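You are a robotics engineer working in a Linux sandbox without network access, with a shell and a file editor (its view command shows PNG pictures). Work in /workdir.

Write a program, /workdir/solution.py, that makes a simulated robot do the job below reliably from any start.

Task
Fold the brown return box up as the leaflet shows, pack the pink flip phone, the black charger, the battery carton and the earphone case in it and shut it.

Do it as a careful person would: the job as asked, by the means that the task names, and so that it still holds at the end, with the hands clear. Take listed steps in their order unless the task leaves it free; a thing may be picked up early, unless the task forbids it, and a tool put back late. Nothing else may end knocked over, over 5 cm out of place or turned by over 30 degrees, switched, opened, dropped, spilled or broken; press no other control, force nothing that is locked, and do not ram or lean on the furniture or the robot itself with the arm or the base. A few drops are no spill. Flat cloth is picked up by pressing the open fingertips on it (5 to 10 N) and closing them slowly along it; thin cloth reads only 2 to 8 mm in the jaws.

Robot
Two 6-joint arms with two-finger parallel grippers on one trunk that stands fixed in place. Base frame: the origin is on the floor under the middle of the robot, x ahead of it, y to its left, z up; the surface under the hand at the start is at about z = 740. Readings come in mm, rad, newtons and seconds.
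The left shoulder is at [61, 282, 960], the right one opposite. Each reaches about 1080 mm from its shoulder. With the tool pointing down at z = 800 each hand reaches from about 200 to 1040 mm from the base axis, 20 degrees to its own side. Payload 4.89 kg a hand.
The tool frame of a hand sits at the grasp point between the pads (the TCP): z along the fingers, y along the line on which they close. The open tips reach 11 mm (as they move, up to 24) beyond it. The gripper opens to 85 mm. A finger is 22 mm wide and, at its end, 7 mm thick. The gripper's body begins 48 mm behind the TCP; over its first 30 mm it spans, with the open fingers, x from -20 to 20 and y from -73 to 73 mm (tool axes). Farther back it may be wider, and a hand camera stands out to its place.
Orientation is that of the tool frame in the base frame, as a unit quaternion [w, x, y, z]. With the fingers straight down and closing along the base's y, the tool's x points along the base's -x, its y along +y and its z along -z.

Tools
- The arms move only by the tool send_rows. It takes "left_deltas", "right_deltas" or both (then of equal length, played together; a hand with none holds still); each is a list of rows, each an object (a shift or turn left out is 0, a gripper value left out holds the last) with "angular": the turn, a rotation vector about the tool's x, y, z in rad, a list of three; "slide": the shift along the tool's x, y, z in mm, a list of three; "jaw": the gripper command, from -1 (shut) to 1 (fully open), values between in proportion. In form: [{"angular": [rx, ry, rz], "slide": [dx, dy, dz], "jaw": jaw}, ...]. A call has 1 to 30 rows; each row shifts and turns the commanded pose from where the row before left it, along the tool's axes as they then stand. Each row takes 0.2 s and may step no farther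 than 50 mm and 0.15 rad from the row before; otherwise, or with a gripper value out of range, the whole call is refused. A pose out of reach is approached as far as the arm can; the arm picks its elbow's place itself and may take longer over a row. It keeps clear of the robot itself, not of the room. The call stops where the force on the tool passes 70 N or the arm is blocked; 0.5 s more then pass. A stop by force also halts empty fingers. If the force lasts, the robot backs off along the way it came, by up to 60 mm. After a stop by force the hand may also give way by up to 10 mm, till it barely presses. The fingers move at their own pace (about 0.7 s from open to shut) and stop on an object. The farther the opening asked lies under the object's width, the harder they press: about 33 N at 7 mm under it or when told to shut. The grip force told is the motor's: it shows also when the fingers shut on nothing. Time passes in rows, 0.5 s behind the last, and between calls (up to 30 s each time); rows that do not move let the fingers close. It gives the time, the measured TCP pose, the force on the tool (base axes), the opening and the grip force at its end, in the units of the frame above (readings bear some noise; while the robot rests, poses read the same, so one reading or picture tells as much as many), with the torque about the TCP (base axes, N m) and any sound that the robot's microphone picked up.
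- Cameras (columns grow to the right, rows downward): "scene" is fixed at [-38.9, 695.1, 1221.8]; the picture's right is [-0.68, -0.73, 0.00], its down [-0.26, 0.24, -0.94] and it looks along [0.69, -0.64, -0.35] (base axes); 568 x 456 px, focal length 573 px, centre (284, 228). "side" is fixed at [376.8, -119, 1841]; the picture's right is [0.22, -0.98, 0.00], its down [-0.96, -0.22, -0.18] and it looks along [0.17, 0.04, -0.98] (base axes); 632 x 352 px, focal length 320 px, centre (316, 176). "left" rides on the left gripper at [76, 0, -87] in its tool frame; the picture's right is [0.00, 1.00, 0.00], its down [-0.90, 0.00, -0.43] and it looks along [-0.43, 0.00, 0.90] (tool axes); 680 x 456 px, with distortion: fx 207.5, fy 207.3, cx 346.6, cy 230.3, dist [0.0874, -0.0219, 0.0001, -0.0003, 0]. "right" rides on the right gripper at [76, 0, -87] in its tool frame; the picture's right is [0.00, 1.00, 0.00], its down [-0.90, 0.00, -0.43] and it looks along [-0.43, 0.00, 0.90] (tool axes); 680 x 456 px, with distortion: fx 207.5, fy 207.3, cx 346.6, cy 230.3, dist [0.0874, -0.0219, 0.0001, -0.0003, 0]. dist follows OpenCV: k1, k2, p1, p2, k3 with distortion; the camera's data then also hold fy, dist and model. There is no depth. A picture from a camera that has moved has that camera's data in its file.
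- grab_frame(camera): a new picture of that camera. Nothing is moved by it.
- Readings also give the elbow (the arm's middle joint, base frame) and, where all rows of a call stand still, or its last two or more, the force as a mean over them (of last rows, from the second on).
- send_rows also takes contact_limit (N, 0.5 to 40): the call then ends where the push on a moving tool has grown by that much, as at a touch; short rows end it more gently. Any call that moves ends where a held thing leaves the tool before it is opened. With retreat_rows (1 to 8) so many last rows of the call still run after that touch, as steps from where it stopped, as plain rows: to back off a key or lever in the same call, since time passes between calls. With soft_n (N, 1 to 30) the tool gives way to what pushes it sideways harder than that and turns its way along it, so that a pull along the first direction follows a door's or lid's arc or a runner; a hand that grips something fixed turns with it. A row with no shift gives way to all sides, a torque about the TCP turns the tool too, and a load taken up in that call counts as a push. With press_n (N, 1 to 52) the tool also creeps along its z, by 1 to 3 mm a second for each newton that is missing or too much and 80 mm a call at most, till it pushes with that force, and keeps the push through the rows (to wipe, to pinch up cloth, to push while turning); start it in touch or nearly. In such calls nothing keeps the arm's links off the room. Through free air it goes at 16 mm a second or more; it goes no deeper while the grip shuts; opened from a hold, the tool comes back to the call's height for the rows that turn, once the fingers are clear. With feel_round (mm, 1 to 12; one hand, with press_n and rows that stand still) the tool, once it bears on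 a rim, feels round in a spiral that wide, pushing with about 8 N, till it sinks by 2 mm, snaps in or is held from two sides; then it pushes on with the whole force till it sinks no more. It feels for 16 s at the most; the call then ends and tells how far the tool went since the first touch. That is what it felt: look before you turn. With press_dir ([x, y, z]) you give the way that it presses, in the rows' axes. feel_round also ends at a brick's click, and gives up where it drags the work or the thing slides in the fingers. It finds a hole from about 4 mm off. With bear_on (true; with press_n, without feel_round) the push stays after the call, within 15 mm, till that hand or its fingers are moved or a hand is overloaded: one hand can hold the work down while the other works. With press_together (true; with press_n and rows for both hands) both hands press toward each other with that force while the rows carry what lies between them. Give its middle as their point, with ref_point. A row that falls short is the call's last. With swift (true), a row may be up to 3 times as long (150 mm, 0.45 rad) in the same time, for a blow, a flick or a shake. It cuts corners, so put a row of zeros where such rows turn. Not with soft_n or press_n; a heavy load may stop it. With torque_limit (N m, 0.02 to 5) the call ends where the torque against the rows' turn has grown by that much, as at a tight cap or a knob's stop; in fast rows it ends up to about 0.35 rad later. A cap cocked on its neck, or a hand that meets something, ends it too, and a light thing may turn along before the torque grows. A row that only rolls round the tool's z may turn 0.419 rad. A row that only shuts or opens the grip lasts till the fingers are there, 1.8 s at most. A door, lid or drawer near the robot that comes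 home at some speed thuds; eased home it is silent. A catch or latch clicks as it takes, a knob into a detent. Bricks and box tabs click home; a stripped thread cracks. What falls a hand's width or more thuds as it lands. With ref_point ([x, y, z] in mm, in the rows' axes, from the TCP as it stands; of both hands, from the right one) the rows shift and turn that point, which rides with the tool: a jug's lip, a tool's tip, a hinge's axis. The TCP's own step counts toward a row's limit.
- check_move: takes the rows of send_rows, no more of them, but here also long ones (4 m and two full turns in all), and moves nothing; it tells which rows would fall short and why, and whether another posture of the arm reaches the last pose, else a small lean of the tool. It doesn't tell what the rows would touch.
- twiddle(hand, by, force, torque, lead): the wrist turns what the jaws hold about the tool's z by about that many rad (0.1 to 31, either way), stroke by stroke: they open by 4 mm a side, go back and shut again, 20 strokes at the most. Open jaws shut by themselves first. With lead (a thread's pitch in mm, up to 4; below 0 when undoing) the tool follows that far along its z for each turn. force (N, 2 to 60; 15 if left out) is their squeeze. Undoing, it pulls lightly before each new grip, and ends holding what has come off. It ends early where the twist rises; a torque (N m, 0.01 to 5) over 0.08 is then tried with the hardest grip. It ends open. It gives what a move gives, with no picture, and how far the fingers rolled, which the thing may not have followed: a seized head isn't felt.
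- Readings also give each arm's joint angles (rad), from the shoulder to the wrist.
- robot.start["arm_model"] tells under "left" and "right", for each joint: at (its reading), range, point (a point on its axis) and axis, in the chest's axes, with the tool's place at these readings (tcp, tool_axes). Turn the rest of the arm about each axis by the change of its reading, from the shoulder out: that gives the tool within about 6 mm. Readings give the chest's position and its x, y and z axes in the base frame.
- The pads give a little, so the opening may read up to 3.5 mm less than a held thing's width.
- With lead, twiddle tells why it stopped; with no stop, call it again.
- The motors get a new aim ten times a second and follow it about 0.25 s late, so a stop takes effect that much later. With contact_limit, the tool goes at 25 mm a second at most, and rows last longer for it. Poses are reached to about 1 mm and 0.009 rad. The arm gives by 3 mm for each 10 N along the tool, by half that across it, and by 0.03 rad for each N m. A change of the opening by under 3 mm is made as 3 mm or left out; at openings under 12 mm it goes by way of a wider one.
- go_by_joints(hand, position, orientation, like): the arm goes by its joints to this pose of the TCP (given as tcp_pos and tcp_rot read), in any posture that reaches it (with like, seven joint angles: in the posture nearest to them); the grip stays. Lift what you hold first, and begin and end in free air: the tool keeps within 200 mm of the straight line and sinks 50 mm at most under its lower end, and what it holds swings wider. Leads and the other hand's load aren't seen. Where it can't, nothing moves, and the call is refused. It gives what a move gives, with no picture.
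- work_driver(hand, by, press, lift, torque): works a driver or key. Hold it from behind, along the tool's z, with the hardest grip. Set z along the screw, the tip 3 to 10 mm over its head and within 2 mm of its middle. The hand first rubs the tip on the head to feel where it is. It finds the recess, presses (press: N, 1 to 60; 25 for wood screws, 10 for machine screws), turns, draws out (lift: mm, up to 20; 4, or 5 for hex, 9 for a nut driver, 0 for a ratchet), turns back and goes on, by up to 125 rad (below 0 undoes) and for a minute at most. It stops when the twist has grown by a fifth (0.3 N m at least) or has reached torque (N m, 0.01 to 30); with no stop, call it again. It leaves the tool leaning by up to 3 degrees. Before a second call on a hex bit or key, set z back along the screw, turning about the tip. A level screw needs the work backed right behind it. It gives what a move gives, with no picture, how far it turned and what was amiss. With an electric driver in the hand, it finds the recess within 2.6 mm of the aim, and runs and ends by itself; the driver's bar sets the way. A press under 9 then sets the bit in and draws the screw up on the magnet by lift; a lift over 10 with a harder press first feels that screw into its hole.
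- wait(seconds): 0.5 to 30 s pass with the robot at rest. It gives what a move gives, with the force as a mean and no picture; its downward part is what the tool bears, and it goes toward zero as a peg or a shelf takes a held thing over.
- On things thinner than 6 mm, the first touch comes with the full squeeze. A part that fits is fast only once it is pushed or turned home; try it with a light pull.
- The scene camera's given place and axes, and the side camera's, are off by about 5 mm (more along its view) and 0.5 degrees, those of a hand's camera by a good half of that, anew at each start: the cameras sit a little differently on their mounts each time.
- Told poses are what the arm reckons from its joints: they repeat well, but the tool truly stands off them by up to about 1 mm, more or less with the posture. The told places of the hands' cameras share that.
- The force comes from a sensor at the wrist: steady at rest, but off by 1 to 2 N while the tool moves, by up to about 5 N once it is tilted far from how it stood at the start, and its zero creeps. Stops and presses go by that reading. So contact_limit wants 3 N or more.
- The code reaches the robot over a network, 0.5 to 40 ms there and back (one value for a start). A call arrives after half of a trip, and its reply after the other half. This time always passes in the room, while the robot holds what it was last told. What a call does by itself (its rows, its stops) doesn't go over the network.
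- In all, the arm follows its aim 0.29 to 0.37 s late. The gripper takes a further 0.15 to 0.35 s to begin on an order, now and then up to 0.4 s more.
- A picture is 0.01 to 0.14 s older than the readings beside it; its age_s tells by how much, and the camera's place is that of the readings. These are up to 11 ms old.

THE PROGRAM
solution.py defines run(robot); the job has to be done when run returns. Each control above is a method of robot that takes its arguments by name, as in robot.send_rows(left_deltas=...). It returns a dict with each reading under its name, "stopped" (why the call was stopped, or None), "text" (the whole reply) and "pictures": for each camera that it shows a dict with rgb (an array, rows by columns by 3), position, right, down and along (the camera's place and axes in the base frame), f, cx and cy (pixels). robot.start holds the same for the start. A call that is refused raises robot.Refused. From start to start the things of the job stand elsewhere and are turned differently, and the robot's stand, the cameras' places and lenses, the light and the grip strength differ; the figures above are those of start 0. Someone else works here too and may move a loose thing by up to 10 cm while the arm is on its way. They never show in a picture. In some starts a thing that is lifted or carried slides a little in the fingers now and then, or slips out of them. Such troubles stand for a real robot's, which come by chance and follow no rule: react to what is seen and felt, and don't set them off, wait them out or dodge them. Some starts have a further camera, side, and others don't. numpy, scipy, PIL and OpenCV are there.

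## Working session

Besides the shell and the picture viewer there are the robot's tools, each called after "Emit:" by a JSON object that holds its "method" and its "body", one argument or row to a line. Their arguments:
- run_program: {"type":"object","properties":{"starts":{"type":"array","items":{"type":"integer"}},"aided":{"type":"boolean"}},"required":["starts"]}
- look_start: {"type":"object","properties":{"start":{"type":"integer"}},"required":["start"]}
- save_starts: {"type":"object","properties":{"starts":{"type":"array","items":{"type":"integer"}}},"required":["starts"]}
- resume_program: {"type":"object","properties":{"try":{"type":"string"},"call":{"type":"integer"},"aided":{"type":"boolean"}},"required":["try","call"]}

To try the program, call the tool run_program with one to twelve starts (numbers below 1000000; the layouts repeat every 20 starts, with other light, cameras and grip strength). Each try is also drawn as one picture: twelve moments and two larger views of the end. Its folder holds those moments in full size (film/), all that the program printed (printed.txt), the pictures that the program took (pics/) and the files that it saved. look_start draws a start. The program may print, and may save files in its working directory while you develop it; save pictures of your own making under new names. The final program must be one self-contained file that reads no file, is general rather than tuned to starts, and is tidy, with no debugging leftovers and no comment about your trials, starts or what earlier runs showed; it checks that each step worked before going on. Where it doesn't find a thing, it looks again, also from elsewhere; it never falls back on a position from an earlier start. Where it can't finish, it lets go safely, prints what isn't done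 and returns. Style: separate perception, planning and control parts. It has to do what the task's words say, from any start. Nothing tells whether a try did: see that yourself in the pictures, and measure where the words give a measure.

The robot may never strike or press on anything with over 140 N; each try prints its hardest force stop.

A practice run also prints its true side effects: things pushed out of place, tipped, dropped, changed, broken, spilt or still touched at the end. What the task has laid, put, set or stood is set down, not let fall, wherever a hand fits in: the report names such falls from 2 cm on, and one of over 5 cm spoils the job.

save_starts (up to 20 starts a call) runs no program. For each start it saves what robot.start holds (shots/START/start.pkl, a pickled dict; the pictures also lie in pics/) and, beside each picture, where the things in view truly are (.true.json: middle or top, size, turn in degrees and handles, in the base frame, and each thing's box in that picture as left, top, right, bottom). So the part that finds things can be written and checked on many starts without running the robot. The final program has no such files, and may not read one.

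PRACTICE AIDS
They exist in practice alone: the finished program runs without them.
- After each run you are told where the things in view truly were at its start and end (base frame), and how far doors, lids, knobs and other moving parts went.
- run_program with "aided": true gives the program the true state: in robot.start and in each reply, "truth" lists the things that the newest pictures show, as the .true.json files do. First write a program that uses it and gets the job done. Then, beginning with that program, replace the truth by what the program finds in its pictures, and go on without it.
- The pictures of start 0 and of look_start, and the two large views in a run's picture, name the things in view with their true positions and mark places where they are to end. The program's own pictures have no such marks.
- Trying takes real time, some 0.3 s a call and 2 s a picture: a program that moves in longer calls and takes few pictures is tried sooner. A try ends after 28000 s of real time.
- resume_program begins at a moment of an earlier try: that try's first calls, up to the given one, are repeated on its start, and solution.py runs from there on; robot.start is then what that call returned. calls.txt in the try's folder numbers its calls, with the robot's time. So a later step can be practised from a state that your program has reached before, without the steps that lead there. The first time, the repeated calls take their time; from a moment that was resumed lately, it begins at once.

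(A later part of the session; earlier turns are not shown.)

```bash
cd /workdir && cat src/p0_geometry.py src/p2_planning.py
```

```text
"""Fold the return box, pack the four things into it and shut it.

Parts: geometry (shapes of the box, the things and the hands), perception, planning, control
and the job itself. Lengths are in mm and angles in degrees.

The box frame has its origin on the table under the middle of the base panel, X along the long
side (to the right as seen from the front wall), Y toward the lid and Z up.
"""
import re
from collections import namedtuple
from contextlib import suppress
from functools import partial

import cv2
import numpy as np
from scipy.spatial.transform import Rotation

# ======================================================================================
# Geometry
# ======================================================================================

TABLE_Z = 740.0
LEFT, RIGHT = -1, 1
HAND = {LEFT: 'left', RIGHT: 'right'}
EX, EY, EZ = np.eye(3)

HALF = 1.25        # half the card's thickness
SIDE_X = 91.5      # creases of the sides
WING_X = 87.5      # creases of the lid wings
END_Y = 66.5       # creases of the front and back walls
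WALL = 43.0        # height of a wall from crease to crease
LID = 123.0        # depth of the lid
FLAP = 34.5        # width of the lid flap
WING = 35.0        # width of a lid wing
RIM = 46.0         # height of the folded tray


def vec(*values):
    return np.array(values, float)


def unit(v):
    return np.asarray(v, float) / np.linalg.norm(v)


def turn(axis, angle):
    return Rotation.from_rotvec(unit(axis) * np.radians(angle)).as_matrix()


def cos_sin(angle):
    return np.cos(np.radians(angle)), np.sin(np.radians(angle))


def wrap(angle, period=360.0):
    return (angle + period / 2) % period - period / 2


def bearing(v):
    return np.degrees(np.arctan2(v[1], v[0]))


def rectangle(x0, x1, y0, y1):
    return [(x0, y0), (x1, y0), (x1, y1), (x0, y1)]


def flat_frame(x, y, yaw, z=0.0):
    """Origin and axes of a thing that lies level, z above the table."""
    c, s = cos_sin(yaw)
    return vec(x, y, TABLE_Z + z), np.array([[c, -s, 0], [s, c, 0], [0, 0, 1]])


def placed(points, state):
    """Points (x, y) of a thing's own frame in the base frame."""
    origin, axes = flat_frame(state['x'], state['y'], state['yaw'])
    return np.array(points, float) @ axes[:2, :2].T + origin[:2]


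class Prism:
    """A convex polygon drawn out from z0 to z1, kept as points along the rims of its two faces.
    Unless it is closed, its last side has no rim points."""

    def __init__(self, polygon, z0, z1, spacing=6.0, closed=True):
        corners = np.array(polygon, float)
        points, tangents = [], []
        for a, b in zip(corners, np.roll(corners, -1, 0) if closed else corners[1:]):
            n = max(1, round(np.linalg.norm(b - a) / spacing))
            points += [a + (b - a) * (i + 0.5) / n for i in range(n)]
            tangents += [unit(b - a)] * n

        def faces(xy):
            return np.vstack([np.column_stack([xy, np.full(len(xy), z)]) for z in (z0, z1)])

        self.rim = faces(np.array(points))
        self.tangents = np.tile(np.column_stack([tangents, np.zeros(len(points))]), (2, 1))
        self.hull = np.vstack([faces(corners), self.rim])


Panel = namedtuple('Panel', 'parent pivot axis shape')


def blank_panels():
    """The panels of the flat blank, each after its parent. A positive angle folds a panel up."""
    panels = {}

    def add(name, parent, pivot, outward, polygon):
        panels[name] = Panel(parent, vec(*pivot, HALF), np.cross(vec(*outward, 0), EZ),
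                             Prism(polygon, 0, 2 * HALF))

    add('base', None, (0, 0), (1, 0), rectangle(-SIDE_X, SIDE_X, -END_Y, END_Y))
    add('front', 'base', (0, -END_Y), (0, -1), rectangle(-91.5, 91.5, -110, -END_Y))
    add('top', 'front', (0, -110), (0, -1), rectangle(-89, 89, -117, -110))
    add('inner', 'top', (0, -117), (0, -1), [(-88, -117), (-86, -157), (86, -157), (88, -117)])
    add('back', 'base', (0, END_Y), (0, 1), rectangle(-91.5, 91.5, END_Y, END_Y + WALL))
    add('lid', 'back', (0, END_Y + WALL), (0, 1), rectangle(-WING_X, WING_X, END_Y + WALL, 232.5))
    add('flap', 'lid', (0, 232.5), (0, 1), [(-82, 232.5), (82, 232.5), (72, 267), (-72, 267)])
    for s, side in HAND.items():
        def mirrored(polygon):
            return [(s * x, y) for x, y in polygon]

        add(f'{side} side', 'base', (s * SIDE_X, 0), (s, 0),
            mirrored(rectangle(SIDE_X, SIDE_X + WALL, -63.5, 63.5)))
        add(f'{side} front ear', f'{side} side', (0, -63.5), (0, -1),
            mirrored([(93, -63.5), (132.7, -63.5), (132.7, -101), (120.5, -119), (93, -119)]))
        add(f'{side} back ear', f'{side} side', (0, 63.5), (0, 1),
            mirrored([(93, 63.5), (132.7, 63.5), (132.7, 97), (121.5, 113.7), (93, 113.7)]))
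        add(f'{side} wing', 'lid', (s * WING_X, 0), (s, 0),
            mirrored([(WING_X, 112), (109, 132), (122.2, 154), (122.2, 213.5), (WING_X, 226.5)]))
        add(f'{side} tab', 'inner', (0, -157), (0, -1), mirrored(rectangle(35, 68, -160, -157)))
    return panels


PANELS = blank_panels()


def box_solids(state):
    """Each panel as (shape, origin, axes) for a state of x, y, yaw and crease angles."""
    frames = {None: flat_frame(state['x'], state['y'], state['yaw'])}
    for name, panel in PANELS.items():
        origin, axes = frames[panel.parent]
        if state.get(name):
            folded = axes @ turn(panel.axis, state[name])
            origin, axes = origin + (axes - folded) @ panel.pivot, folded
        frames[name] = origin, axes
    return [(panel.shape, *frames[name]) for name, panel in PANELS.items()]


class Thing(namedtuple('Thing', 'name colour size patch marks')):
    """A thing to pack: its size, the patch of colour by which it is known, and dark marks
    (x, y, z, half width, half length) that tell its two ends apart."""

    def solids(self, state):
        return [(self.patch, *flat_frame(state['x'], state['y'], state['yaw'], state.get('z', 0)))]

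    def footprint(self, state):
        width, length, _ = self.size
        return placed(rectangle(-width / 2, width / 2, -length / 2, length / 2), state)


PHONE = Thing('pink flip phone', 'pink', (44, 93, 18),
              Prism([(-22, 43), (-22, -43.5), (-19, -46.5), (19, -46.5), (22, -43.5), (22, 43)], 1, 17.5, 3, False),
              [(0, 17, 18, 9, 4)])
CHARGER = Thing('black charger', 'black', (36, 60, 22), Prism(rectangle(-18, 18, -14, 30), 1, 21.5, 2),
                [(-9.7, -24, 11, 2, 4), (9.7, -24, 11, 2, 4)])
BATTERY = Thing('battery carton', 'blue', (40, 58, 17), Prism(rectangle(-20, 20, 12, 29), 16.8, 17, 1.5),
                [(0, -18, 17, 11, 4)])
CASE = Thing('earphone case', 'teal', (46, 46, 20),
             Prism([22.7 * vec(*cos_sin(a)) for a in range(0, 360, 10)], 2, 18.5, 4), [])
THINGS = (PHONE, CHARGER, BATTERY, CASE)


def tip_reach(gap):
    """How far the fingertips stand beyond the TCP."""
    return float(np.interp(gap, [0, 20, 40, 50, 60, 85], [24.2, 24.3, 22.7, 21.2, 19.1, 11.2]))


def hand_blocks(gap):
    """Convex point clouds, in the tool frame, that cover a gripper and its camera."""
    tip, g = tip_reach(gap), gap / 2

    def block(*slices):
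        rings = [[(x, y, z) for x in (-half, 0, half) for y in (y0, (y0 + y1) / 2, y1)]
                 for z, half, y0, y1 in slices]
        return np.linspace(*np.array(rings, float), 12).reshape(-1, 3)

    blocks = [block((-72, 40, -42, 42), (-260, 45, -45, 45)),
              block((-78, 28, -36, 36), (-132, 28, -36, 36)) + vec(84, 0, 0)]
    for s in HAND:
        blocks += [block((tip + 2, 13, s * (g - 2), s * (g + 9)), (tip - 40, 13, s * (g - 2), s * (g + 16))),
                   block((tip - 36, 22, s * (g - 2), s * (g + 18)), (tip - 52, 22, s * (g - 8), s * (g + 35))),
                   block((tip - 52, 22, s * (g - 12), s * (g + 35)), (-90, 22, 0, s * (g / 2 + 50)))]
    return blocks


# ======================================================================================
# Planning
# ======================================================================================

Pose = namedtuple('Pose', 'tcp axes gap')     # a gap of None leaves the fingers as they are
FRONT, BACK = (0, -1), (0, 1)
BASE_FRAME = (np.zeros(3), np.eye(3))


def box_frame(state):
    return flat_frame(state['x'], state['y'], state['yaw'])


def in_base(pose, frame):
    origin, axes = frame
    return Pose(origin + axes @ pose.tcp, axes @ pose.axes, pose.gap)


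def pointing(camera, lean=0.0, toward=None):
    """Tool axes with the fingers down, the camera on the given side and the wrist leaning."""
    x = unit(vec(*camera, 0))
    upright = np.column_stack([x, np.cross(-EZ, x), -EZ])
    return turn(np.cross(EZ, x if toward is None else vec(*toward, 0)), lean) @ upright


def tip_at(point, axes, gap, across=0.0, along=0.0):
    """The pose that puts a point of the fingertips' plane (in the tool's x and y) at a place."""
    return Pose(vec(*point) - axes @ vec(across, along, tip_reach(gap)), axes, gap)


def raised(pose, height):
    return pose._replace(tcp=pose.tcp + height * EZ)


def wrist_spin(hand, pose):
    """The turn of the hand about the vertical, counted from the middle of the wrist's range."""
    return wrap(bearing(-pose.axes[:, 0]) - bearing(pose.tcp[:2] - (61, -282 * hand)))


def crossing(hand, start, goal, height):
    """A way in the base frame: up till the fingertips clear a height, round within the wrist's
    range, and on to the place above the goal."""
    def lifted(pose):
        return raised(pose, max(0.0, TABLE_Z + height + 24 - pose.tcp[2]))

    first, last = lifted(start)._replace(gap=None), lifted(goal)
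    way = [first] if first.tcp[2] > start.tcp[2] + 1 else []
    swing = wrist_spin(hand, last) - wrist_spin(hand, first)
    if abs(swing) > 120:
        middle = first._replace(tcp=(first.tcp + last.tcp) / 2)
        half = wrist_spin(hand, first) + swing / 2 - wrist_spin(hand, middle)
        way.append(Pose(middle.tcp, turn(EZ, half) @ pointing(first.axes[:2, 0]), goal.gap))
    return way + [last]


def box_height(state):
    return max((shape.hull @ axes.T + origin)[:, 2].max() for shape, origin, axes in box_solids(state)) - TABLE_Z


# ---- Folding strokes, in the box frame ----

class Crease:
    """Poses of the closed fingers that raise a panel which lies flat beyond a crease."""

    def __init__(self, place, outward, width):
        self.place, self.outward, self.width = vec(*place, 0), vec(*outward, 0), width
        self.axes = pointing(outward, -4)

    def at(self, out, z):
        return tip_at(self.place + out * self.outward + z * EZ, self.axes, 0, across=-11)

    def measure(self, tcp, axes):
        """Distance beyond the crease and height of the fingers' leading edge."""
        edge = tcp + axes @ vec(-11, 0, tip_reach(0)) - self.place
        return edge @ self.outward, edge[2]

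    def on_edge(self, angle, preload, drop):
        c, s = cos_sin(angle)
        return self.at(self.width * c + HALF * s - preload, HALF + self.width * s - HALF * c - drop)

    def on_face(self, angle, radius):
        c, s = cos_sin(angle)
        return self.at(radius * c + HALF * s, HALF + radius * s - HALF * c)

    def to_edge(self, preload):
        return [self.at(self.width + 5, -0.5), self.at(self.width - preload, -0.5)]

    def pry(self, preload):
        """Lifts the edge by friction, takes a new hold lower down, and lifts again."""
        def lift(heights, drop, lead):
            return [self.on_edge(np.degrees(np.arcsin((z + lead) / self.width)), preload, drop) for z in heights]

        out = self.width + 2
        again = [self.at(out, 6)] + [self.at(u, -0.5) for u in (out, out, out - 4)]
        again += [self.at(self.width - preload, -0.5)] * 2
        return lift((1, 2, 3, 4, 5.2, 6.4, 7.5), 0.5, 0) + again + lift((1.5, 3, 5, 7, 9, 11.5, 14, 16.5), 3, 2.5)

    def swing(self, fold):
        """Gets behind the pried panel and pushes it over to the angle fold."""
        out = self.width + 2
        way = [self.at(out, 12), self.at(out, 2), self.at(out, 2), self.on_edge(14, 2, 8)]
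        way += [self.on_edge(angle, 3, 7) for angle in (18, 24, 31, 40, 50, 60, 70)]
        return way + [self.on_face(angle, self.width - 9) for angle in np.linspace(85, fold, (fold - 85) // 12 + 2)]

    def leave(self, fold):
        way = [self.on_face(angle, self.width - 9) for angle in ((fold + 95) / 2, 95)]
        return way + [self.at(0.6 * self.width, 70)]


def holding(place, toward, lean):
    """Parted fingertips resting on a flat panel."""
    return tip_at((*place, 2 * HALF + 11 * cos_sin(lean)[1]), pointing(toward, lean), 40)


def holding_rim(x):
    """Parted fingertips resting on the top of the front wall, leaning clear of the lid."""
    return tip_at((x, -62, RIM + 2.5), pointing(FRONT, 25), 40, across=-11)


def ear_strokes(side, end):
    """Start, stroke and exit of the hand that turns an ear in and bends it back against its side."""
    def outside(x, y, z=10):
        axes = pointing(FRONT, 18, (side, 0))
        return Pose(vec(side * x, end * y, z) - 22 * axes[:, 2], axes, 0)

    def inside(x, y, gap, z=14):
        return Pose(vec(side * (x + gap / 2), end * y, z + 22), pointing(FRONT), gap)

    def round_corner(angle):
        c, s = cos_sin(angle)
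        return inside(95 - 38 * s, 63.5 + 38 * c, 50 if angle <= 90 else 7 + 38 * s)

    push = [outside(115, 99), outside(100, 100), outside(85, 99), outside(72, 95)]
    bend = [inside(66, 92, 25)] + [round_corner(angle) for angle in (55, 70, 85, 100, 115, 130)]
    bend += [inside(71, 30, 32), inside(72, 23, 28)] + [inside(80.5, 23, 13)] * 4
    leave = [inside(74, y, 21) for y in (23, 23, 8, -8, -8)] + [inside(74, -8, 21, 74)]
    return outside(140, 97), push, bend, leave


def front_wall_strokes(crease):
    """After prying: stands the front wall up, creases its top, and leaves."""
    def over_top(angle):
        (c, s), (c_half, s_half) = cos_sin(angle), cos_sin(angle / 2)
        return crease.at(HALF * c - 7 * s_half - 33 * s, 44.75 + 7 * c_half + 33 * c + HALF * s)

    way = [crease.on_edge(angle, 4, 4) for angle in (15, 19, 24)]
    way += [crease.on_edge(angle, 3, 7) for angle in (31, 40, 50, 60, 70)]
    way += [crease.on_face(80, 83), crease.on_face(90, 83)] + [over_top(angle) for angle in (20, 45, 65, 85)]
    return way, [over_top(60), over_top(30), crease.at(10, 100), crease.at(40, 110)]


def roll_strokes(bent):
    """One finger rolls the inner wall over and down while the other backs the front wall; an
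    inner wall that is bent already is met lower down.
    Returns the start, the strokes with their step lengths, and the exit."""
    def astride(inner, outer, gap=None):
        span, middle = vec(*inner) - outer, (vec(*inner) + outer) / 2
        pose = tip_at((-10, *middle), pointing((-1, 0), bearing(span), FRONT), np.linalg.norm(span))
        return pose if gap is None else pose._replace(gap=gap)

    strokes = [([astride((-115, 70), (-165, 52))], 20)]
    if bent:
        strokes += [([astride((-76, 62), (-120, 45))], 12), ([astride((-52, 52), (-88, 37))], 8),
                    ([astride((-33, 40), (-69, 27))], 6)]
    else:
        strokes += [([astride((-75, 77), (-125, 59)), astride((-52, 73), (-102, 55))], 14),
                    ([astride((-38, 62), (-88, 44)), astride((-32, 52), (-82, 34))], 12),
                    ([astride((-32, 49), (-69, 35)), astride((-33, 40), (-69, 27))], 6)]
    strokes += [([astride((-33, 30), (-68.5, 20)), astride((-35, 20), (-68.5, 14))], 6),
                ([astride((-38, 12), (-68.5, 9)), astride((-41, 6), (-68.5, 6))], 4)]
    strokes += [([astride((y, 5.5), (-68, 5.5))] * 2, 6) for y in (-45, -49, -53, -57)]
    strokes += [([astride((-58, 5.5), (-68, 5.5), 6)] * 5, 6)]
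    return astride((-115, 110), (-165, 92)), strokes, astride((-53, 70), (-73, 70))


def lid_point(back, lid, along=LID, outward=HALF):
    """Y and Z of a point on the lid's outer face, for the angles of the back wall and the lid."""
    (c, s), (c_lid, s_lid) = cos_sin(back), cos_sin(back + lid)
    return END_Y + WALL * c + along * c_lid + outward * s_lid, HALF + WALL * s + along * s_lid - outward * c_lid


def wing_grip(angle, height, gap):
    """The right hand astride the standing right wing, with lid and back wall raised by an angle."""
    pivot, swing = vec(0, END_Y, HALF), turn(EX, angle)
    return tip_at(pivot + swing @ (vec(WING_X, 190, HALF + height) - pivot), swing @ pointing(FRONT), gap)


def back_wall_strokes():
    """The right hand reaches in from the side, under the sprung lid, and stands the back wall up.
    Returns the start, the way under the lid, the lift and the exit."""
    axes = pointing(FRONT, 50, (1, 0))

    def rod(x, y, z):
        return tip_at((x, y, z), axes, 0, across=11, along=7 * np.sign(axes[2, 1]))

    def behind(back, lid, along):
        y, z = lid_point(back, lid, along)
        return rod(76.5, y, z - 14.6 * max(cos_sin(back + lid)[0], 0))

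    lift = [behind(*stage) for stage in ((20, 0, 80), (30, 1, 78), (40, 3, 75), (50, 5, 70),
                                         (60, 7, 65), (70, 9, 60), (80, 11, 55), (90, 13, 50))]
    y, z = lid_point(90, 13, 50)
    return rod(125, 178, 14), [rod(76.5, 178, 14)], lift, [rod(125, y + 20, z), rod(150, y + 20, z + 30)]


def behind_lid(y, z, lean, gap):
    """The right hand behind the lid, with the outer edge of its front finger at y and z."""
    return tip_at((10, y, z), pointing((1, 0), lean, BACK), gap, along=gap / 2 + 7)


def lid_strokes():
    """Start and strokes, with their step lengths, that bring the lid well over the tray."""
    def on_lid(lid, along, lean, gap):
        return behind_lid(*lid_point(91, lid, along), lean, gap)

    strokes = [([behind_lid(184, 92, 12, 0), behind_lid(150, 115, 14, 0), behind_lid(110, 131, 14, 0)], 12),
               ([on_lid(5, 95, 14, 0), on_lid(20, 92, 15, 20), on_lid(35, 88, 18, 45)], 12),
               ([on_lid(46, 82, 23, 66)], 8), ([on_lid(52, 78, 25, 66), on_lid(56, 75, 26, 66)], 6)]
    return behind_lid(220, 92, 10, 0), strokes


def lid_ajar(opening):
    """One finger on the lid, which stands open by an angle, the other behind the back wall."""
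    y, z = lid_point(90, 90 - opening, 70)
    return behind_lid(y, z, bearing((68.2 - y, z - 38)), 66)


def tucking(y, z):
    return tip_at((-15, y, z), pointing(FRONT, 10), 0, across=-11)


def on_flap(flap, opening):
    """The left fingers behind the flap's edge, kept above the front wall."""
    y, z = lid_point(90, 90 - opening, LID, 0)
    c, s = cos_sin(180 - opening + flap)
    y, z = y + FLAP * c + HALF * s, z + FLAP * s - HALF * c
    height = max(z - 12, RIM + 3)
    return tucking(y + (z - height) * 0.176, height)


# ---- Where the box is worked on, and where the things wait ----

WORK_ZONES = (rectangle(-168, 168, -192, 300), rectangle(0, 190, 135, 220))
BLANK_HULL = cv2.convexHull(np.vstack([p.shape.hull[:, :2] for p in PANELS.values()]).astype(np.float32))[:, 0]
BLANK_MIDDLE = (0, 53)


def overlap(a, b):
    return cv2.intersectConvexConvex(np.float32(a), np.float32(b))[0] > 0


def inflated(polygon, margin):
    ring = [margin * vec(*cos_sin(angle)) for angle in range(0, 360, 45)]
    return cv2.convexHull(np.float32([point + shift for point in polygon for shift in ring]))[:, 0]


def work_place(table, state):
    """Square to the robot, with the lid within reach and short of the leaflet."""
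    return dict(x=min(table.front + 130, 565), y=float(np.clip(state['y'], -70, 90)), yaw=-90.0)


def well_placed(table, state):
    goal = work_place(table, state)
    return (abs(state['x'] - goal['x']) < 18 and abs(state['y'] - goal['y']) < 15
            and abs(wrap(state['yaw'] - goal['yaw'])) < 5)


def slide_path(state, goal):
    """Poses of the box on its way to the goal: first toward the robot, then round and across."""
    start, end = placed(BLANK_MIDDLE, state), placed(BLANK_MIDDLE, goal)
    drawn = vec(min(start[0], end[0]), start[1])
    swing = wrap(goal['yaw'] - state['yaw'])
    stages = [(start + (drawn - start) * t, state['yaw']) for t in (0, 0.5)]
    stages += [(drawn + (end - drawn) * t, state['yaw'] + swing * t)
               for t in np.linspace(0, 1, 2 + int(abs(swing) / 8))]
    path = []
    for middle, yaw in stages:
        x, y = middle - placed(BLANK_MIDDLE, dict(x=0, y=0, yaw=yaw))
        path.append(dict(x=x, y=y, yaw=yaw))
    return path


def leftward_side(state):
    """The side of the box that faces the left arm."""
    return RIGHT if cos_sin(state['yaw'])[1] > 0 else LEFT


def needed_room(table, state):
    """Convex areas of the table that the box and the fingers will pass over."""
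    if well_placed(table, state):
        return [placed(zone, state) for zone in WORK_ZONES]
    goal, side = work_place(table, state), leftward_side(state)
    areas = [placed(zone, goal) for zone in WORK_ZONES] + [placed(rectangle(0, side * 175, -25, 25), state)]
    return areas + [inflated(placed(BLANK_HULL, pose), 10) for pose in slide_path(state, goal)]


def parking_place(thing, state, room, others, table):
    """The nearest pose that is clear of the needed room and leaves space for the fingers."""
    xs = np.arange(table.front + 70, min(table.front + 380, 800), 15)
    ys = np.arange(table.right + 70, table.left - 70, 15)
    places = sorted(((x, y) for x in xs for y in ys), key=lambda p: np.hypot(p[0] - state['x'], p[1] - state['y']))
    for x, y in places:
        pose = dict(state, x=x, y=y)
        outline = thing.footprint(pose)
        if not (any(overlap(inflated(outline, 20), area) for area in room)
                or any(overlap(inflated(outline, 32), other) for other in others)):
            return pose
    return None


# ---- Gripping and packing ----

# Direction of the line on which the fingers close and the grip point, both in the thing's frame;
# the width there, and how far under that width the fingers are sent.
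Grip = namedtuple('Grip', 'direction point width squeeze')
GRIPS = {PHONE.name: Grip(0, (0, 0), 44, 8), CHARGER.name: Grip(0, (0, 8), 36, 8),
         BATTERY.name: Grip(90, (0, 0), 58, 4), CASE.name: Grip(None, (0, 0), 46, 8)}
TIP_CLEARANCE = 5.0

# Middle of each thing in the box, and whether the fingers close along Y there.
Slot = namedtuple('Slot', 'x y along_y')
SLOTS = {PHONE.name: Slot(-32, -17, True), CHARGER.name: Slot(49.5, -21, True),
         BATTERY.name: Slot(-38, 30.5, False), CASE.name: Slot(42, 26, False)}


def grip_pose(hand, thing, state, obstacles, box):
    """The best pose, in the base frame, for taking a thing: fingers clear of the obstacles, the
    camera clear of a raised lid and the wrist near the middle of its range."""
    grip = GRIPS[thing.name]
    x, y = placed(grip.point, state)
    lines = np.arange(0, 180, 15.0) if grip.direction is None else [state['yaw'] + grip.direction]
    lid = placed(rectangle(-100, 100, 60, 230), box) if box.get('back') else None

    def cost(camera):
        frame = dict(x=x, y=y, yaw=camera)
        value = abs(wrist_spin(hand, pose(camera)) - 20 * hand)
        for margin in (4, 8, 14):
            reach = grip.width / 2 + 10 + margin
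            fingers = placed(rectangle(-11 - margin / 2, 11 + margin / 2, -reach, reach), frame)
            value += 300 * any(overlap(fingers, obstacle) for obstacle in obstacles)
        if lid is not None and overlap(placed(rectangle(0, 115, -38, 38), frame), lid):
            value += 80
        return value

    def pose(camera):
        return tip_at((x, y, TABLE_Z + state['z'] + TIP_CLEARANCE), pointing(cos_sin(camera)), grip.width)

    return pose(min((line + quarter for line in lines for quarter in (90, -90)), key=cost))


def carried(held, gripped, state):
    """The hand's pose that brings a thing, gripped in the state held, into another state."""
    (origin, axes), (new_origin, new_axes) = (flat_frame(s['x'], s['y'], s['yaw'], s['z']) for s in (held, state))
    swing = new_axes @ axes.T
    return Pose(new_origin + swing @ (gripped.tcp - origin), swing @ gripped.axes, None)


def packed_state(hand, thing, held, gripped, box):
    """The thing's state in its slot, turned so that the camera faces away from the lid."""
    slot = SLOTS[thing.name]
    camera = box['yaw'] + bearing((hand, 0) if slot.along_y else FRONT)
    yaw = held['yaw'] + camera - bearing(gripped.axes[:, 0])
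    if thing.marks:
        yaw -= wrap(yaw - box['yaw'], 90)
    x, y = placed((slot.x, slot.y), box)
    return dict(x=x, y=y, yaw=yaw, z=2 * HALF)


def in_box_frame(points, box):
    origin, axes = box_frame(box)
    return (np.asarray(points) - origin[:2]) @ axes[:2, :2]


def lies_inside(thing, state, box):
    """Whether a thing lies on the base, clear of where the wings and the flap come down."""
    x, y = in_box_frame(thing.footprint(state) if thing.marks else placed(thing.patch.hull[:, :2], state), box).T
    return abs(x).max() < 84 and y.min() > -51 and y.max() < 58
```

```bash
cd /workdir && cat src/p3_control.py
```

```text
# ======================================================================================
# Control
# ======================================================================================

class Trouble(Exception):
    """A step did not go as planned; it may be tried again."""


def fill_in(start, way, step):
    """Poses one row apart along a way, with a short rest at each sharp change of direction."""
    poses, last_stride = [], None
    for goal in way:
        twist = Rotation.from_matrix(start.axes.T @ goal.axes).as_rotvec()
        angle, tip = np.linalg.norm(twist), start.tcp + 24 * start.axes[:, 2]
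        shift = goal.tcp + 24 * goal.axes[:, 2] - tip
        n = int(np.ceil(max(1, (np.linalg.norm(shift) + 24 * angle) / step - 1e-6, angle / 0.14)))
        bend = 0 if last_stride is None else np.linalg.norm(shift / n - last_stride)
        poses += poses[-1:] * (int(bend > 14) + int(bend > 35))
        for i in range(1, n + 1):
            axes = start.axes @ Rotation.from_rotvec(twist * i / n).as_matrix()
            poses.append(Pose(tip + shift * i / n - 24 * axes[:, 2], axes, goal.gap))
        start, last_stride = goal, shift / n
    return poses


def jaw_command(gap):
    return float(np.clip(gap / 42.5 - 1, -1, 1))


class Arms:
    """Moves the hands through poses and keeps track of what they were last told."""

    def __init__(self, robot):
        self.robot = robot
        self.reading = robot.start
        self.aim = {hand: self.pose(hand) for hand in HAND}
        self.carrying = None

    def pose(self, hand):
        name = HAND[hand]
        w, x, y, z = self.reading[f'{name}_tcp_rot']
        return Pose(vec(*self.reading[f'{name}_tcp_pos']), Rotation.from_quat([x, y, z, w]).as_matrix(),
                    self.reading[f'{name}_finger_gap'])

    def force(self, hand):
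        return vec(*self.reading[f'{HAND[hand]}_force'])

    def grip_force(self, hand):
        return self.reading[f'{HAND[hand]}_grip_force']

    def rows(self, hand, poses):
        rows = []
        for pose in poses:
            last, self.aim[hand] = self.aim[hand], pose
            rows.append({'slide': (last.axes.T @ (pose.tcp - last.tcp)).tolist(),
                         'angular': Rotation.from_matrix(last.axes.T @ pose.axes).as_rotvec().tolist()})
            if pose.gap is not None:
                rows[-1]['jaw'] = jaw_command(pose.gap)
        return rows

    def move(self, ways, frame=BASE_FRAME, step=45, **limits):
        """Moves each hand along its way. Returns whether a contact_limit ended the move early."""
        paths = {hand: fill_in(self.aim[hand], [in_base(pose, frame) for pose in way], step)
                 for hand, way in ways.items()}
        count = max(map(len, paths.values()))
        paths = {hand: path + path[-1:] * (count - len(path)) for hand, path in paths.items()}
        for first in range(0, count, 30):
            rows = {f'{HAND[hand]}_deltas': self.rows(hand, path[first:first + 30]) for hand, path in paths.items()}
            self.reading = self.robot.send_rows(**rows, **limits)
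            stopped = self.reading['stopped']
            if not stopped:
                for hand in paths:
                    self.check_arrival(hand)
                continue
            before, self.aim = self.aim, {hand: self.pose(hand) for hand in HAND}
            if 'held thing left' in stopped and not self.carrying:
                row = re.search(r'row (\d+)', stopped)
                done = min(first + (int(row.group(1)) if row else 1), count - 1)
                return self.go_on(before, {hand: path[done:] for hand, path in paths.items()}, step, limits)
            if 'contact_limit' in limits and 'held thing left' not in stopped:
                return True
            raise Trouble(stopped)
        return False

    def go_on(self, before, rest, step, limits):
        """Fingers that lose touch with the card stop the call and slacken both hands: a hand that
        was pressing presses again, and the move is finished."""
        for hand in HAND:
            if hand not in rest and np.linalg.norm(before[hand].tcp - self.aim[hand].tcp) > 2:
                self.move({hand: [before[hand]._replace(gap=None)]}, step=5)
        return self.move(rest, step=min(step + 3, 45), **limits)

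    def check_arrival(self, hand):
        """A pose that the arm cannot reach is given up silently; the aim then follows the hand."""
        pose, load = self.pose(hand), np.linalg.norm(self.force(hand))
        miss = np.linalg.norm(pose.tcp - self.aim[hand].tcp)
        skew = Rotation.from_matrix(pose.axes.T @ self.aim[hand].axes).magnitude()
        short = miss > 8 + 0.5 * load or skew > 0.06 + 0.004 * load
        if short or (load < 2.5 and (miss > 2.5 or skew > 0.03)):
            dev('resync', HAND[hand], round(miss, 1), round(skew, 3), round(load, 1))
            self.aim[hand] = pose
        if short:
            raise Trouble(f'the {HAND[hand]} hand fell short of its goal')

    def travel(self, goals, height, frame=BASE_FRAME, step=45):
        """Brings hands above their goals, with the fingertips at least height above the table."""
        self.move({hand: crossing(hand, self.aim[hand], in_base(goal, frame), height)
                   for hand, goal in goals.items()}, step=step)

    def set_gap(self, hand, gap):
        """Opens or shuts the fingers and returns the opening that they reach."""
        self.reading = self.robot.send_rows(**{f'{HAND[hand]}_deltas': [{'jaw': jaw_command(gap)}]})
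        return self.pose(hand).gap

    def wait(self, seconds):
        self.reading = self.robot.wait(seconds=seconds)


class Eyes:
    """Takes pictures with the hand cameras."""

    def __init__(self, arms):
        self.arms = arms
        self.cameras = {hand: Camera() for hand in HAND}
        self.table = None

    def look(self, *hands):
        views = []
        for hand in hands:
            picture = self.arms.robot.grab_frame(camera=HAND[hand])['pictures'][HAND[hand]]
            views.append(View(picture, self.cameras[hand], [self.arms.pose(each) for each in HAND]))
            if self.table:
                views[-1].keep_to(self.table)
        return views
```

```bash
cd /workdir && cat src/p4_job.py
```

```text
# ======================================================================================
# The job
# ======================================================================================

# A step is done when its check holds. outcomes lists the sets of angles at which it may leave
# the creases that it moves, the expected one first; focus is the Y at which to look afterwards.
Step = namedtuple('Step', 'name action check outcomes focus')
Load = namedtuple('Load', 'hand thing source')


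def outcomes(names, *angle_sets):
    return [dict(zip(names, np.atleast_1d(angles).tolist())) for angles in angle_sets]


class Job:
    def __init__(self, robot):
        self.arms = Arms(robot)
        self.eyes = Eyes(self.arms)
        self.table = None
        self.box = None
        self.things = {}
        self.packed = set()
        self.holder = None

    def steps(self):
        def reached(name, least):
            return lambda: self.box.get(name, 0) >= least

        first = leftward_side(self.box)
        for side in (first, -first):
            names = [f'{HAND[side]} {part}' for part in ('side', 'front ear', 'back ear')]
            yield Step(f'raise the {names[0]}', partial(self.raise_side, side), reached(names[0], 75),
                       outcomes(names, (88, -27, -27), (75, -10, -10), *[(a, 0, 0) for a in (0, 20, 40, 60)]), -10)
        for side, end in ((RIGHT, -1), (RIGHT, 1), (LEFT, 1), (LEFT, -1)):
            name = f"{HAND[side]} {'front' if end < 0 else 'back'} ear"
            yield Step(f'fold in the {name}', partial(self.fold_ear, side, end), reached(name, 60),
                       outcomes([name], 90, -27, 0, 30), 40 * end)
        yield Step('stand up and lock the front wall', self.lock_front, reached('inner', 90),
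                   outcomes(('front', 'top', 'inner'), (90, 90, 90), (0, 0, 0), (25, 0, 0), (50, 0, 0),
                            (50, 33, 0), (52, 55, 25), (52, 55, 50), (70, 70, 60)), -30)
        for side in (LEFT, RIGHT):
            name = f'{HAND[side]} wing'
            yield Step(f'raise the {name}', partial(self.raise_wing, side), reached(name, 90),
                       outcomes([name], 90, 0, 25, 50, 72), 100)
        yield Step('raise the flap', self.raise_flap, reached('flap', 45), outcomes(['flap'], 45, 0, 20), 130)
        yield Step('raise the back wall', self.raise_back, reached('back', 41),
                   outcomes(('back', 'lid'), (41, 1), (0, 0), (10, 0), (20, 0), (30, 0)), 30)
        for thing in THINGS:
            yield Step(f'pack the {thing.name}', partial(self.pack, thing), partial(self.is_packed, thing), [{}], -20)
        yield Step('shut the lid', self.shut_lid, reached('lid', 90),
                   outcomes(('back', 'lid', 'flap'), (89, 91, 88), (41, 1, 45), (48, 22, 45), (52, 42, 50),
                            (60, 55, 55), (80, 70, 50), (88, 80, 70)), -90)

    def run(self):
        """Returns the names of the steps that are not done."""
        if not self.persist('find the box and the things', self.find_everything):
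            return ['finding the box and the things']
        steps = list(self.steps())
        for index, step in enumerate(steps):
            if not self.persist(step.name, partial(self.carry_out, step), partial(self.review, step)):
                return [later.name for later in steps[index:]]
        return []

    def persist(self, name, attempt, recover=None, tries=4):
        for count in range(tries):
            try:
                if count and recover and recover():
                    return True
                attempt()
                return True
            except Trouble as trouble:
                print(f'{name}: {trouble}')
                self.let_go()
        return False

    def carry_out(self, step):
        step.action()
        if not self.review(step):
            raise Trouble('the pictures do not show it done')

    def review(self, step):
        self.inspect(step.focus, step.outcomes)
        return step.check()

    # ---- Looking ----

    def survey(self):
        views = []
        for x in (470, 700):
            self.arms.travel({hand: Pose(vec(x, -200 * hand, 1050), pointing((-1, 0)), 85) for hand in HAND}, 200)
            views += self.eyes.look(LEFT, RIGHT)
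        return views

    def find_everything(self):
        self.eyes.table = None
        views = self.survey()
        self.table = self.eyes.table = find_table(views)
        for view in views:
            view.keep_to(self.table)
        self.box = find_blank(views, self.table)
        if not self.box:
            raise Trouble('the box is not in sight')
        views += self.calibrate(views)
        for thing in THINGS:
            self.search_table(thing, views)

    def calibrate(self, survey):
        """Learns the errors of the camera mounts from views of the blank with the wrists turned."""
        x, y = placed(BLANK_MIDDLE, self.box)
        views = []
        for spin, offset in ((0, (60, 100)), (130, (-30, 110)), (70, (20, 110))):
            self.arms.travel({hand: Pose(vec(x + offset[0], y - hand * offset[1], 885),
                                         turn(EZ, hand * spin) @ pointing((-1, 0)), 0) for hand in HAND}, 100)
            views += self.eyes.look(LEFT, RIGHT)
        last = track_box(views[-2:], self.box)
        if not last or displacement(self.box, last) > 16:
            raise Trouble('the box was moved')
        fit_outline(survey + views, box_solids, 'brown', self.box, dict(x=20, y=20, yaw=10),
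                    cameras=self.eyes.cameras.values())
        return views

    def search_table(self, thing, views):
        front, right, left = self.table
        state = find_thing(views, thing, (front + 240, (left + right) / 2), vec(240, (left - right) / 2))
        if not state:
            raise Trouble(f'the {thing.name} is not in sight')
        self.things[thing.name] = state

    def inspect(self, focus=0, alternatives=({},)):
        """Lifts both hands over the box and brings all that is known of the scene up to date."""
        self.release_holder()
        height = max(150, *(box_height({**self.box, **angles}) + 40 for angles in alternatives))
        x, y = placed((0, focus), self.box)
        self.arms.travel({hand: tip_at((x + 76, y - 90 * hand, TABLE_Z + height), pointing((-1, 0)), 0)
                          for hand in HAND}, height - 20)
        views = self.eyes.look(LEFT, RIGHT)
        box = track_box(views, self.box, alternatives)
        if not box:
            raise Trouble('the box is not in sight')
        self.box = box
        for thing in THINGS:
            state = self.things[thing.name]
            self.things[thing.name] = (refine_thing(views, thing, state) or state if thing.name in self.packed else
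                                       find_thing(views, thing, (state['x'], state['y']), 150) or state)

    def confirm_box(self, *hands, tolerance=6):
        """Looks from where the hands are, before a touch, and returns the box frame."""
        box = track_box(self.eyes.look(*hands), self.box)
        if not box or displacement(self.box, box) > tolerance:
            self.box = box or self.box
            raise Trouble('the box is not where it was')
        self.box = box
        return box_frame(box)

    # ---- Touching ----

    def clearance(self):
        return max(70, box_height(self.box) + 25)

    def descend(self, hand, pose, frame=BASE_FRAME):
        """Goes down to a pose in free air, stopping at any touch."""
        self.arms.move({hand: [raised(pose, min(45, self.arms.aim[hand].tcp[2] - in_base(pose, frame).tcp[2]))]}, frame, 25)
        if self.arms.move({hand: [pose]}, frame, 15, contact_limit=6):
            raise Trouble(f'the {HAND[hand]} hand met something on its way down')

    def hold_down(self, hand, rest, partner, depth=13):
        """One hand presses the box to the table while the other waits above its pose partner."""
        frame = box_frame(self.box)
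        self.arms.travel({hand: rest, -hand: partner}, self.clearance(), frame)
        self.descend(hand, raised(rest, 5), frame)
        self.holder = hand
        self.arms.move({hand: [raised(rest, -depth)]}, frame, 5)
        if self.arms.force(hand)[2] < 10:
            raise Trouble('the holding hand found nothing to press on')
        return self.confirm_box(LEFT, RIGHT)

    def lift(self, hand, height):
        aim = self.arms.aim[hand]._replace(gap=None)
        rise = TABLE_Z + height + 24 - aim.tcp[2]
        if rise > 1:
            self.arms.move({hand: [raised(aim, rise)]}, step=25)

    def release_holder(self):
        if self.holder:
            hand, self.holder = self.holder, None
            self.lift(hand, 70)

    def let_go(self):
        """Puts back what is carried, frees the fingers and lifts the hands, the holder last."""
        if self.arms.carrying:
            self.put_back()
        for hand in sorted(HAND, key=lambda each: each == self.holder):
            with suppress(Trouble):
                gap = self.arms.pose(hand).gap
                if gap > 0.5 and self.arms.grip_force(hand) > 3:
                    self.arms.set_gap(hand, gap + 14)
                self.lift(hand, self.clearance() if self.box else 150)
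        self.holder = None

    def rest(self, *hands):
        self.arms.travel({hand: Pose(vec(480, -430 * hand, 1000), pointing((-1, 0)), None) for hand in hands}, 200)

    # ---- Making room ----

    def make_ready(self):
        """Moves things out of the way, and the box to its work place once it has a wall to take."""
        for _ in range(8):
            room = needed_room(self.table, self.box)
            in_the_way = [thing for thing in THINGS if thing.name not in self.packed
                          and any(overlap(thing.footprint(self.things[thing.name]), area) for area in room)]
            standing = [side for side in HAND if self.box.get(f'{HAND[side]} side', 0) > 70]
            if in_the_way:
                self.park(in_the_way[0], room)
            elif standing and not well_placed(self.table, self.box):
                self.slide_box(standing[0])
            else:
                return
            self.inspect()
        raise Trouble('no room could be made')

    def others(self, thing):
        return [other.footprint(self.things[other.name]) for other in THINGS if other is not thing]

    def park(self, thing, room):
        hand, held, gripped = self.take(thing)
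        place = parking_place(thing, held, room, self.others(thing), self.table)
        if not place:
            raise Trouble(f'there is no place for the {thing.name}')
        goal = carried(held, gripped, place)
        swept = inflated(np.vstack([thing.footprint(held), thing.footprint(place)]), 5)
        height = box_height(self.box) + 15 if overlap(swept, placed(BLANK_HULL, self.box)) else 0
        height = max(height, 32 if any(overlap(swept, other) for other in self.others(thing)) else 15)
        self.carry([raised(gripped, height), raised(goal, height)])
        self.set_down(goal)
        self.things[thing.name] = place

    def slide_box(self, side):
        """Takes the box by a standing side and slides it to its work place."""
        self.rest(RIGHT)
        path = slide_path(self.box, work_place(self.table, self.box))
        pinch = tip_at((side * SIDE_X, 0, 27), pointing(FRONT), 0)
        self.arms.travel({LEFT: pinch._replace(gap=30)}, self.clearance(), box_frame(self.box))
        frame = self.confirm_box(LEFT)
        self.descend(LEFT, pinch._replace(gap=None), frame)
        if not 0.5 < self.arms.set_gap(LEFT, 0) < 5:
            raise Trouble('the fingers missed the side')
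        self.arms.move({LEFT: [in_base(pinch, box_frame(pose)) for pose in path]}, step=14)
        self.box.update(path[-1])
        self.arms.set_gap(LEFT, 30)

    # ---- Folding ----

    def pry(self, hand, crease, frame, preload=5.5):
        """Lifts a flat panel's edge off the table. Returns the frame, corrected by the touch."""
        self.descend(hand, crease.at(crease.width + 6, 6), frame)
        self.arms.move({hand: crease.to_edge(preload)}, frame, 4)
        origin, axes = frame
        pose = self.arms.pose(hand)
        if self.arms.force(hand) @ axes @ crease.outward > 8:
            out, _ = crease.measure((pose.tcp - origin) @ axes, axes.T @ pose.axes)
            dev('edge', round(out - crease.width, 1), self.arms.force(hand) @ axes)
        self.arms.move({hand: crease.pry(preload)}, frame, 12)
        return frame

    def fold_panel(self, hand, crease, rest, fold, dwell):
        """Raises a panel and holds it bent past its goal, so that it springs back to there."""
        frame = self.hold_down(-hand, rest, crease.at(crease.width + 6, 6))
        origin, axes = frame = self.pry(hand, crease, frame)
        self.arms.move({hand: crease.swing(fold)}, frame, 12)
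        aim, radius = fold, crease.width - 9
        for _ in range(dwell):
            pose = self.arms.pose(hand)
            out, z = crease.measure((pose.tcp - origin) @ axes, axes.T @ pose.axes)
            aim += np.clip(fold - bearing((out, z - HALF)) - np.degrees(HALF / radius), -2, 7)
            self.arms.move({hand: [crease.on_face(aim, radius)] * 2}, frame, 3)
        self.arms.move({hand: crease.leave(fold)}, frame, 25)

    def raise_side(self, side):
        self.make_ready()
        hand = LEFT if side == leftward_side(self.box) else RIGHT
        own_side = box_frame(self.box)[1].T @ vec(0, hand, 0)
        self.fold_panel(hand, Crease((side * SIDE_X, 0), (side, 0), WALL),
                        holding((-side * 45, 0), own_side[:2], 10), 151, 5)

    def fold_ear(self, side, end):
        self.make_ready()
        start, push, bend, leave = ear_strokes(side, end)
        frame = self.hold_down(-side, holding((-side * 45, 0), (-side, 0), 10), start)
        self.descend(side, start, frame)
        for way, step in ((push, 8), (bend, 15), (leave, 20)):
            self.arms.move({side: way}, frame, step)

    def lock_front(self):
        self.make_ready()
        crease = Crease((0, -END_Y), FRONT, 90.5)
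        bent = self.box.get('inner', 0) > 0
        start, strokes, leave = roll_strokes(bent)
        creased = self.box.get('top', 0) > 0
        first = start if creased else crease.at(crease.width + 6, 6)
        frame = self.hold_down(RIGHT, holding((25, 25), (1, 1), 20), first)
        if not creased:
            self.pry(LEFT, crease, frame, 5)
            fold, away = front_wall_strokes(crease)
            self.arms.move({LEFT: fold}, frame, 12)
            self.arms.wait(2)
            self.arms.move({LEFT: away}, frame, 25)
            self.box.update(front=50, top=33)
            self.arms.move({LEFT: [start]}, frame)
            frame = self.confirm_box(LEFT, RIGHT, tolerance=12)
        for way, step in strokes:
            self.arms.move({LEFT: way}, frame, step)
        self.arms.wait(2)
        dev('roll gap', self.arms.pose(LEFT).gap)
        if not 6.5 < self.arms.pose(LEFT).gap < 14:
            raise Trouble('the inner wall does not lie against the front wall')
        self.arms.set_gap(LEFT, 20)
        self.arms.move({LEFT: [leave]}, frame, 25)
        seat = tip_at((-10, -61, RIM), pointing((-1, 0)), 0)
        self.arms.move({LEFT: [raised(seat, 24)] * 4 + [raised(seat, 6)]}, frame, 15)
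        self.arms.move({LEFT: [raised(seat, -12)] * 3}, frame, 3)
        self.arms.move({LEFT: [raised(seat, 30)]}, frame, 15)

    def raise_wing(self, side):
        self.make_ready()
        self.fold_panel(side, Crease((side * WING_X, 185), (side, 0), WING),
                        holding((-side * 35, 172), (-side, 0), 10), 156, 5)

    def raise_flap(self):
        self.make_ready()
        self.fold_panel(RIGHT, Crease((15, END_Y + WALL + LID), BACK, FLAP), holding((-35, 150), (-1, -1), 20), 96, 0)

    def raise_back(self):
        self.make_ready()
        frame = self.hold_down(LEFT, holding_rim(-40), wing_grip(0, 14, 24), 10)
        if self.box.get('back', 0) < 12:
            self.descend(RIGHT, wing_grip(0, 14, 24), frame)
            if not 0.5 < self.arms.set_gap(RIGHT, 0) < 5:
                raise Trouble('the fingers missed the wing')
            self.arms.move({RIGHT: [wing_grip(angle, 14, 0) for angle in range(5, 56, 5)]}, frame, 15)
            self.arms.wait(2)
            self.arms.set_gap(RIGHT, 30)
            self.arms.move({RIGHT: [wing_grip(55, 60, 30)]}, frame, 20)
        start, under, lift, leave = back_wall_strokes()
        self.arms.move({RIGHT: [raised(start, 76)._replace(tcp=start.tcp + (10, 0, 76)), start]}, frame, 25)
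        self.arms.move({RIGHT: under}, frame, 12)
        self.arms.move({RIGHT: lift}, frame, 12)
        self.arms.wait(3)
        self.arms.move({RIGHT: leave}, frame, 15)
        self.box.update(back=41, lid=1)

    # ---- Packing ----

    def locate(self, hand, thing):
        """Finds a thing from right above it, searching the whole table if it has gone."""
        for _ in range(4):
            state = self.things[thing.name]
            above = Pose(vec(state['x'] + 55, state['y'], 880), pointing((-1, 0)), 85)
            self.arms.travel({hand: above}, self.clearance() + 10)
            views = self.eyes.look(hand)
            found = find_thing(views, thing, (state['x'], state['y']), 160, state['z'])
            if not found:
                self.search_table(thing, self.survey())
                self.rest(-hand)
                continue
            self.things[thing.name] = found
            if np.hypot(found['x'] - state['x'], found['y'] - state['y']) < 35:
                return found
        raise Trouble(f'the {thing.name} is not in sight')

    def take(self, thing):
        """Grips a thing. Returns the hand, the thing's state and the hand's pose."""
        hand = LEFT if self.things[thing.name]['y'] > self.box['y'] else RIGHT
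        grip = GRIPS[thing.name]
        self.rest(-hand)
        for _ in range(3):
            state = self.locate(hand, thing)
            pose = grip_pose(hand, thing, state, self.others(thing), self.box)
            self.arms.travel({hand: pose._replace(gap=grip.width + 16)}, self.clearance() + 10)
            self.arms.move({hand: [raised(pose, 45)._replace(gap=None)]}, step=25)
            if refine_thing(self.eyes.look(hand), thing, state):
                break
        else:
            raise Trouble(f'the {thing.name} does not stay in its place')
        self.descend(hand, pose._replace(gap=None))
        gap = self.arms.set_gap(hand, grip.width - grip.squeeze)
        dev('grip', thing.name, gap, self.arms.reading[HAND[hand]+'_grip_force'])
        self.arms.carrying = Load(hand, thing, pose._replace(gap=None))
        self.packed.discard(thing.name)
        self.check_load()
        return hand, state, pose._replace(gap=None)

    def has_load(self):
        hand, thing, _ = self.arms.carrying
        width = GRIPS[thing.name].width
        return width - 4.5 < self.arms.pose(hand).gap < width + 2.5 and self.arms.grip_force(hand) > 3

    def check_load(self):
        if not self.has_load():
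            raise Trouble(f'the {self.arms.carrying.thing.name} is not in the fingers')

    def carry(self, way):
        self.arms.move({self.arms.carrying.hand: way}, step=25)
        self.check_load()

    def set_down(self, goal):
        """Lowers the load till it rests, and lets go of it."""
        hand, thing, _ = self.arms.carrying
        self.arms.move({hand: [raised(goal, -4)]}, step=3, contact_limit=4)
        self.check_load()
        dev('down', thing.name, round(self.arms.pose(hand).tcp[2] - goal.tcp[2], 1), self.arms.force(hand))
        if self.arms.pose(hand).tcp[2] > goal.tcp[2] + 12:
            raise Trouble(f'something lies under the {thing.name}')
        self.arms.set_gap(hand, GRIPS[thing.name].width + 8)
        self.arms.carrying = None
        self.lift(hand, 70)

    def put_back(self):
        """Returns what is still in the fingers to where it was taken from."""
        hand, _, source = self.arms.carrying
        with suppress(Trouble):
            self.check_load()
            if np.linalg.norm(self.arms.aim[hand].tcp - source.tcp) > 5:
                self.arms.travel({hand: source}, self.clearance(), step=25)
                self.carry([raised(source, 30)])
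            self.set_down(source)
        self.arms.carrying = None

    def pack(self, thing):
        hand, held, gripped = self.take(thing)
        goal = carried(held, gripped, packed_state(hand, thing, held, gripped, self.box))
        x, _ = in_box_frame((held['x'], held['y']), self.box)
        beside = vec(*placed((x, SLOTS[thing.name].y), self.box), goal.tcp[2])
        height = RIM + 14
        self.carry([raised(gripped, 32), raised(goal._replace(tcp=beside), 32), raised(goal._replace(tcp=beside), height),
                    raised(goal, height)])
        views = self.eyes.look(hand)
        self.box = track_box(views, self.box) or self.box
        state = packed_state(hand, thing, held, gripped, self.box)
        hovering = self.arms.aim[hand]
        seen = find_thing(views, thing, (state['x'], state['y']), 90, state['z'] + height)
        dev('inhand', seen and vec(*[seen[k] - state[k] for k in ('x', 'y', 'yaw')]))
        goal = carried(held, gripped, state)
        self.arms.move({hand: [raised(goal, height), raised(goal, 30)]}, step=15)
        self.set_down(goal)
        self.things[thing.name] = state
        self.packed.add(thing.name)

    def is_packed(self, thing):
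        return thing.name in self.packed and lies_inside(thing, self.things[thing.name], self.box)

    # ---- Shutting ----

    def shut_lid(self):
        start, strokes = lid_strokes()
        frame = self.hold_down(LEFT, holding_rim(-10), start, 10)
        self.descend(RIGHT, start, frame)
        for way, step in strokes:
            self.arms.move({RIGHT: way}, frame, step)
        self.holder = None
        self.arms.move({LEFT: [raised(holding_rim(-10), 5), tucking(-105, 58)]}, frame, 10)
        self.arms.move({RIGHT: [lid_ajar(27), lid_ajar(22)]}, frame, 6)
        self.arms.move({LEFT: [tucking(-88, 66)]}, frame, 20)
        self.arms.move({LEFT: [on_flap(flap, 22) for flap in (45, 55, 65, 75)]}, frame, 6)
        self.arms.move({LEFT: [on_flap(flap, 22) for flap in (85, 93, 100)]}, frame, 5)
        for opening in (18, 14, 10):
            self.arms.move({RIGHT: [lid_ajar(opening)]}, frame, 4)
        self.arms.move({LEFT: [tucking(-75, 55), tucking(-110, 100)]}, frame, 15)
        for opening in (6, 3, 0, -2):
            self.arms.move({RIGHT: [lid_ajar(opening)]}, frame, 4)
            dev('press', opening, self.arms.force(RIGHT))
            if self.arms.force(RIGHT)[2] > 14:
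                break
        self.arms.wait(5)
        clear = lid_ajar(0)
        self.arms.move({RIGHT: [clear._replace(tcp=clear.tcp + shift) for shift in ((0, 3, 3), (0, 6, 60))]}, frame, 10)


def run(robot):
    job = Job(robot)
    left_over = job.run()
    try:
        job.rest(LEFT, RIGHT)
    except Trouble as trouble:
        print(f'withdrawing the hands: {trouble}')
    print('Not done: ' + '; '.join(left_over) if left_over else 'The box is folded, packed and shut.')
```

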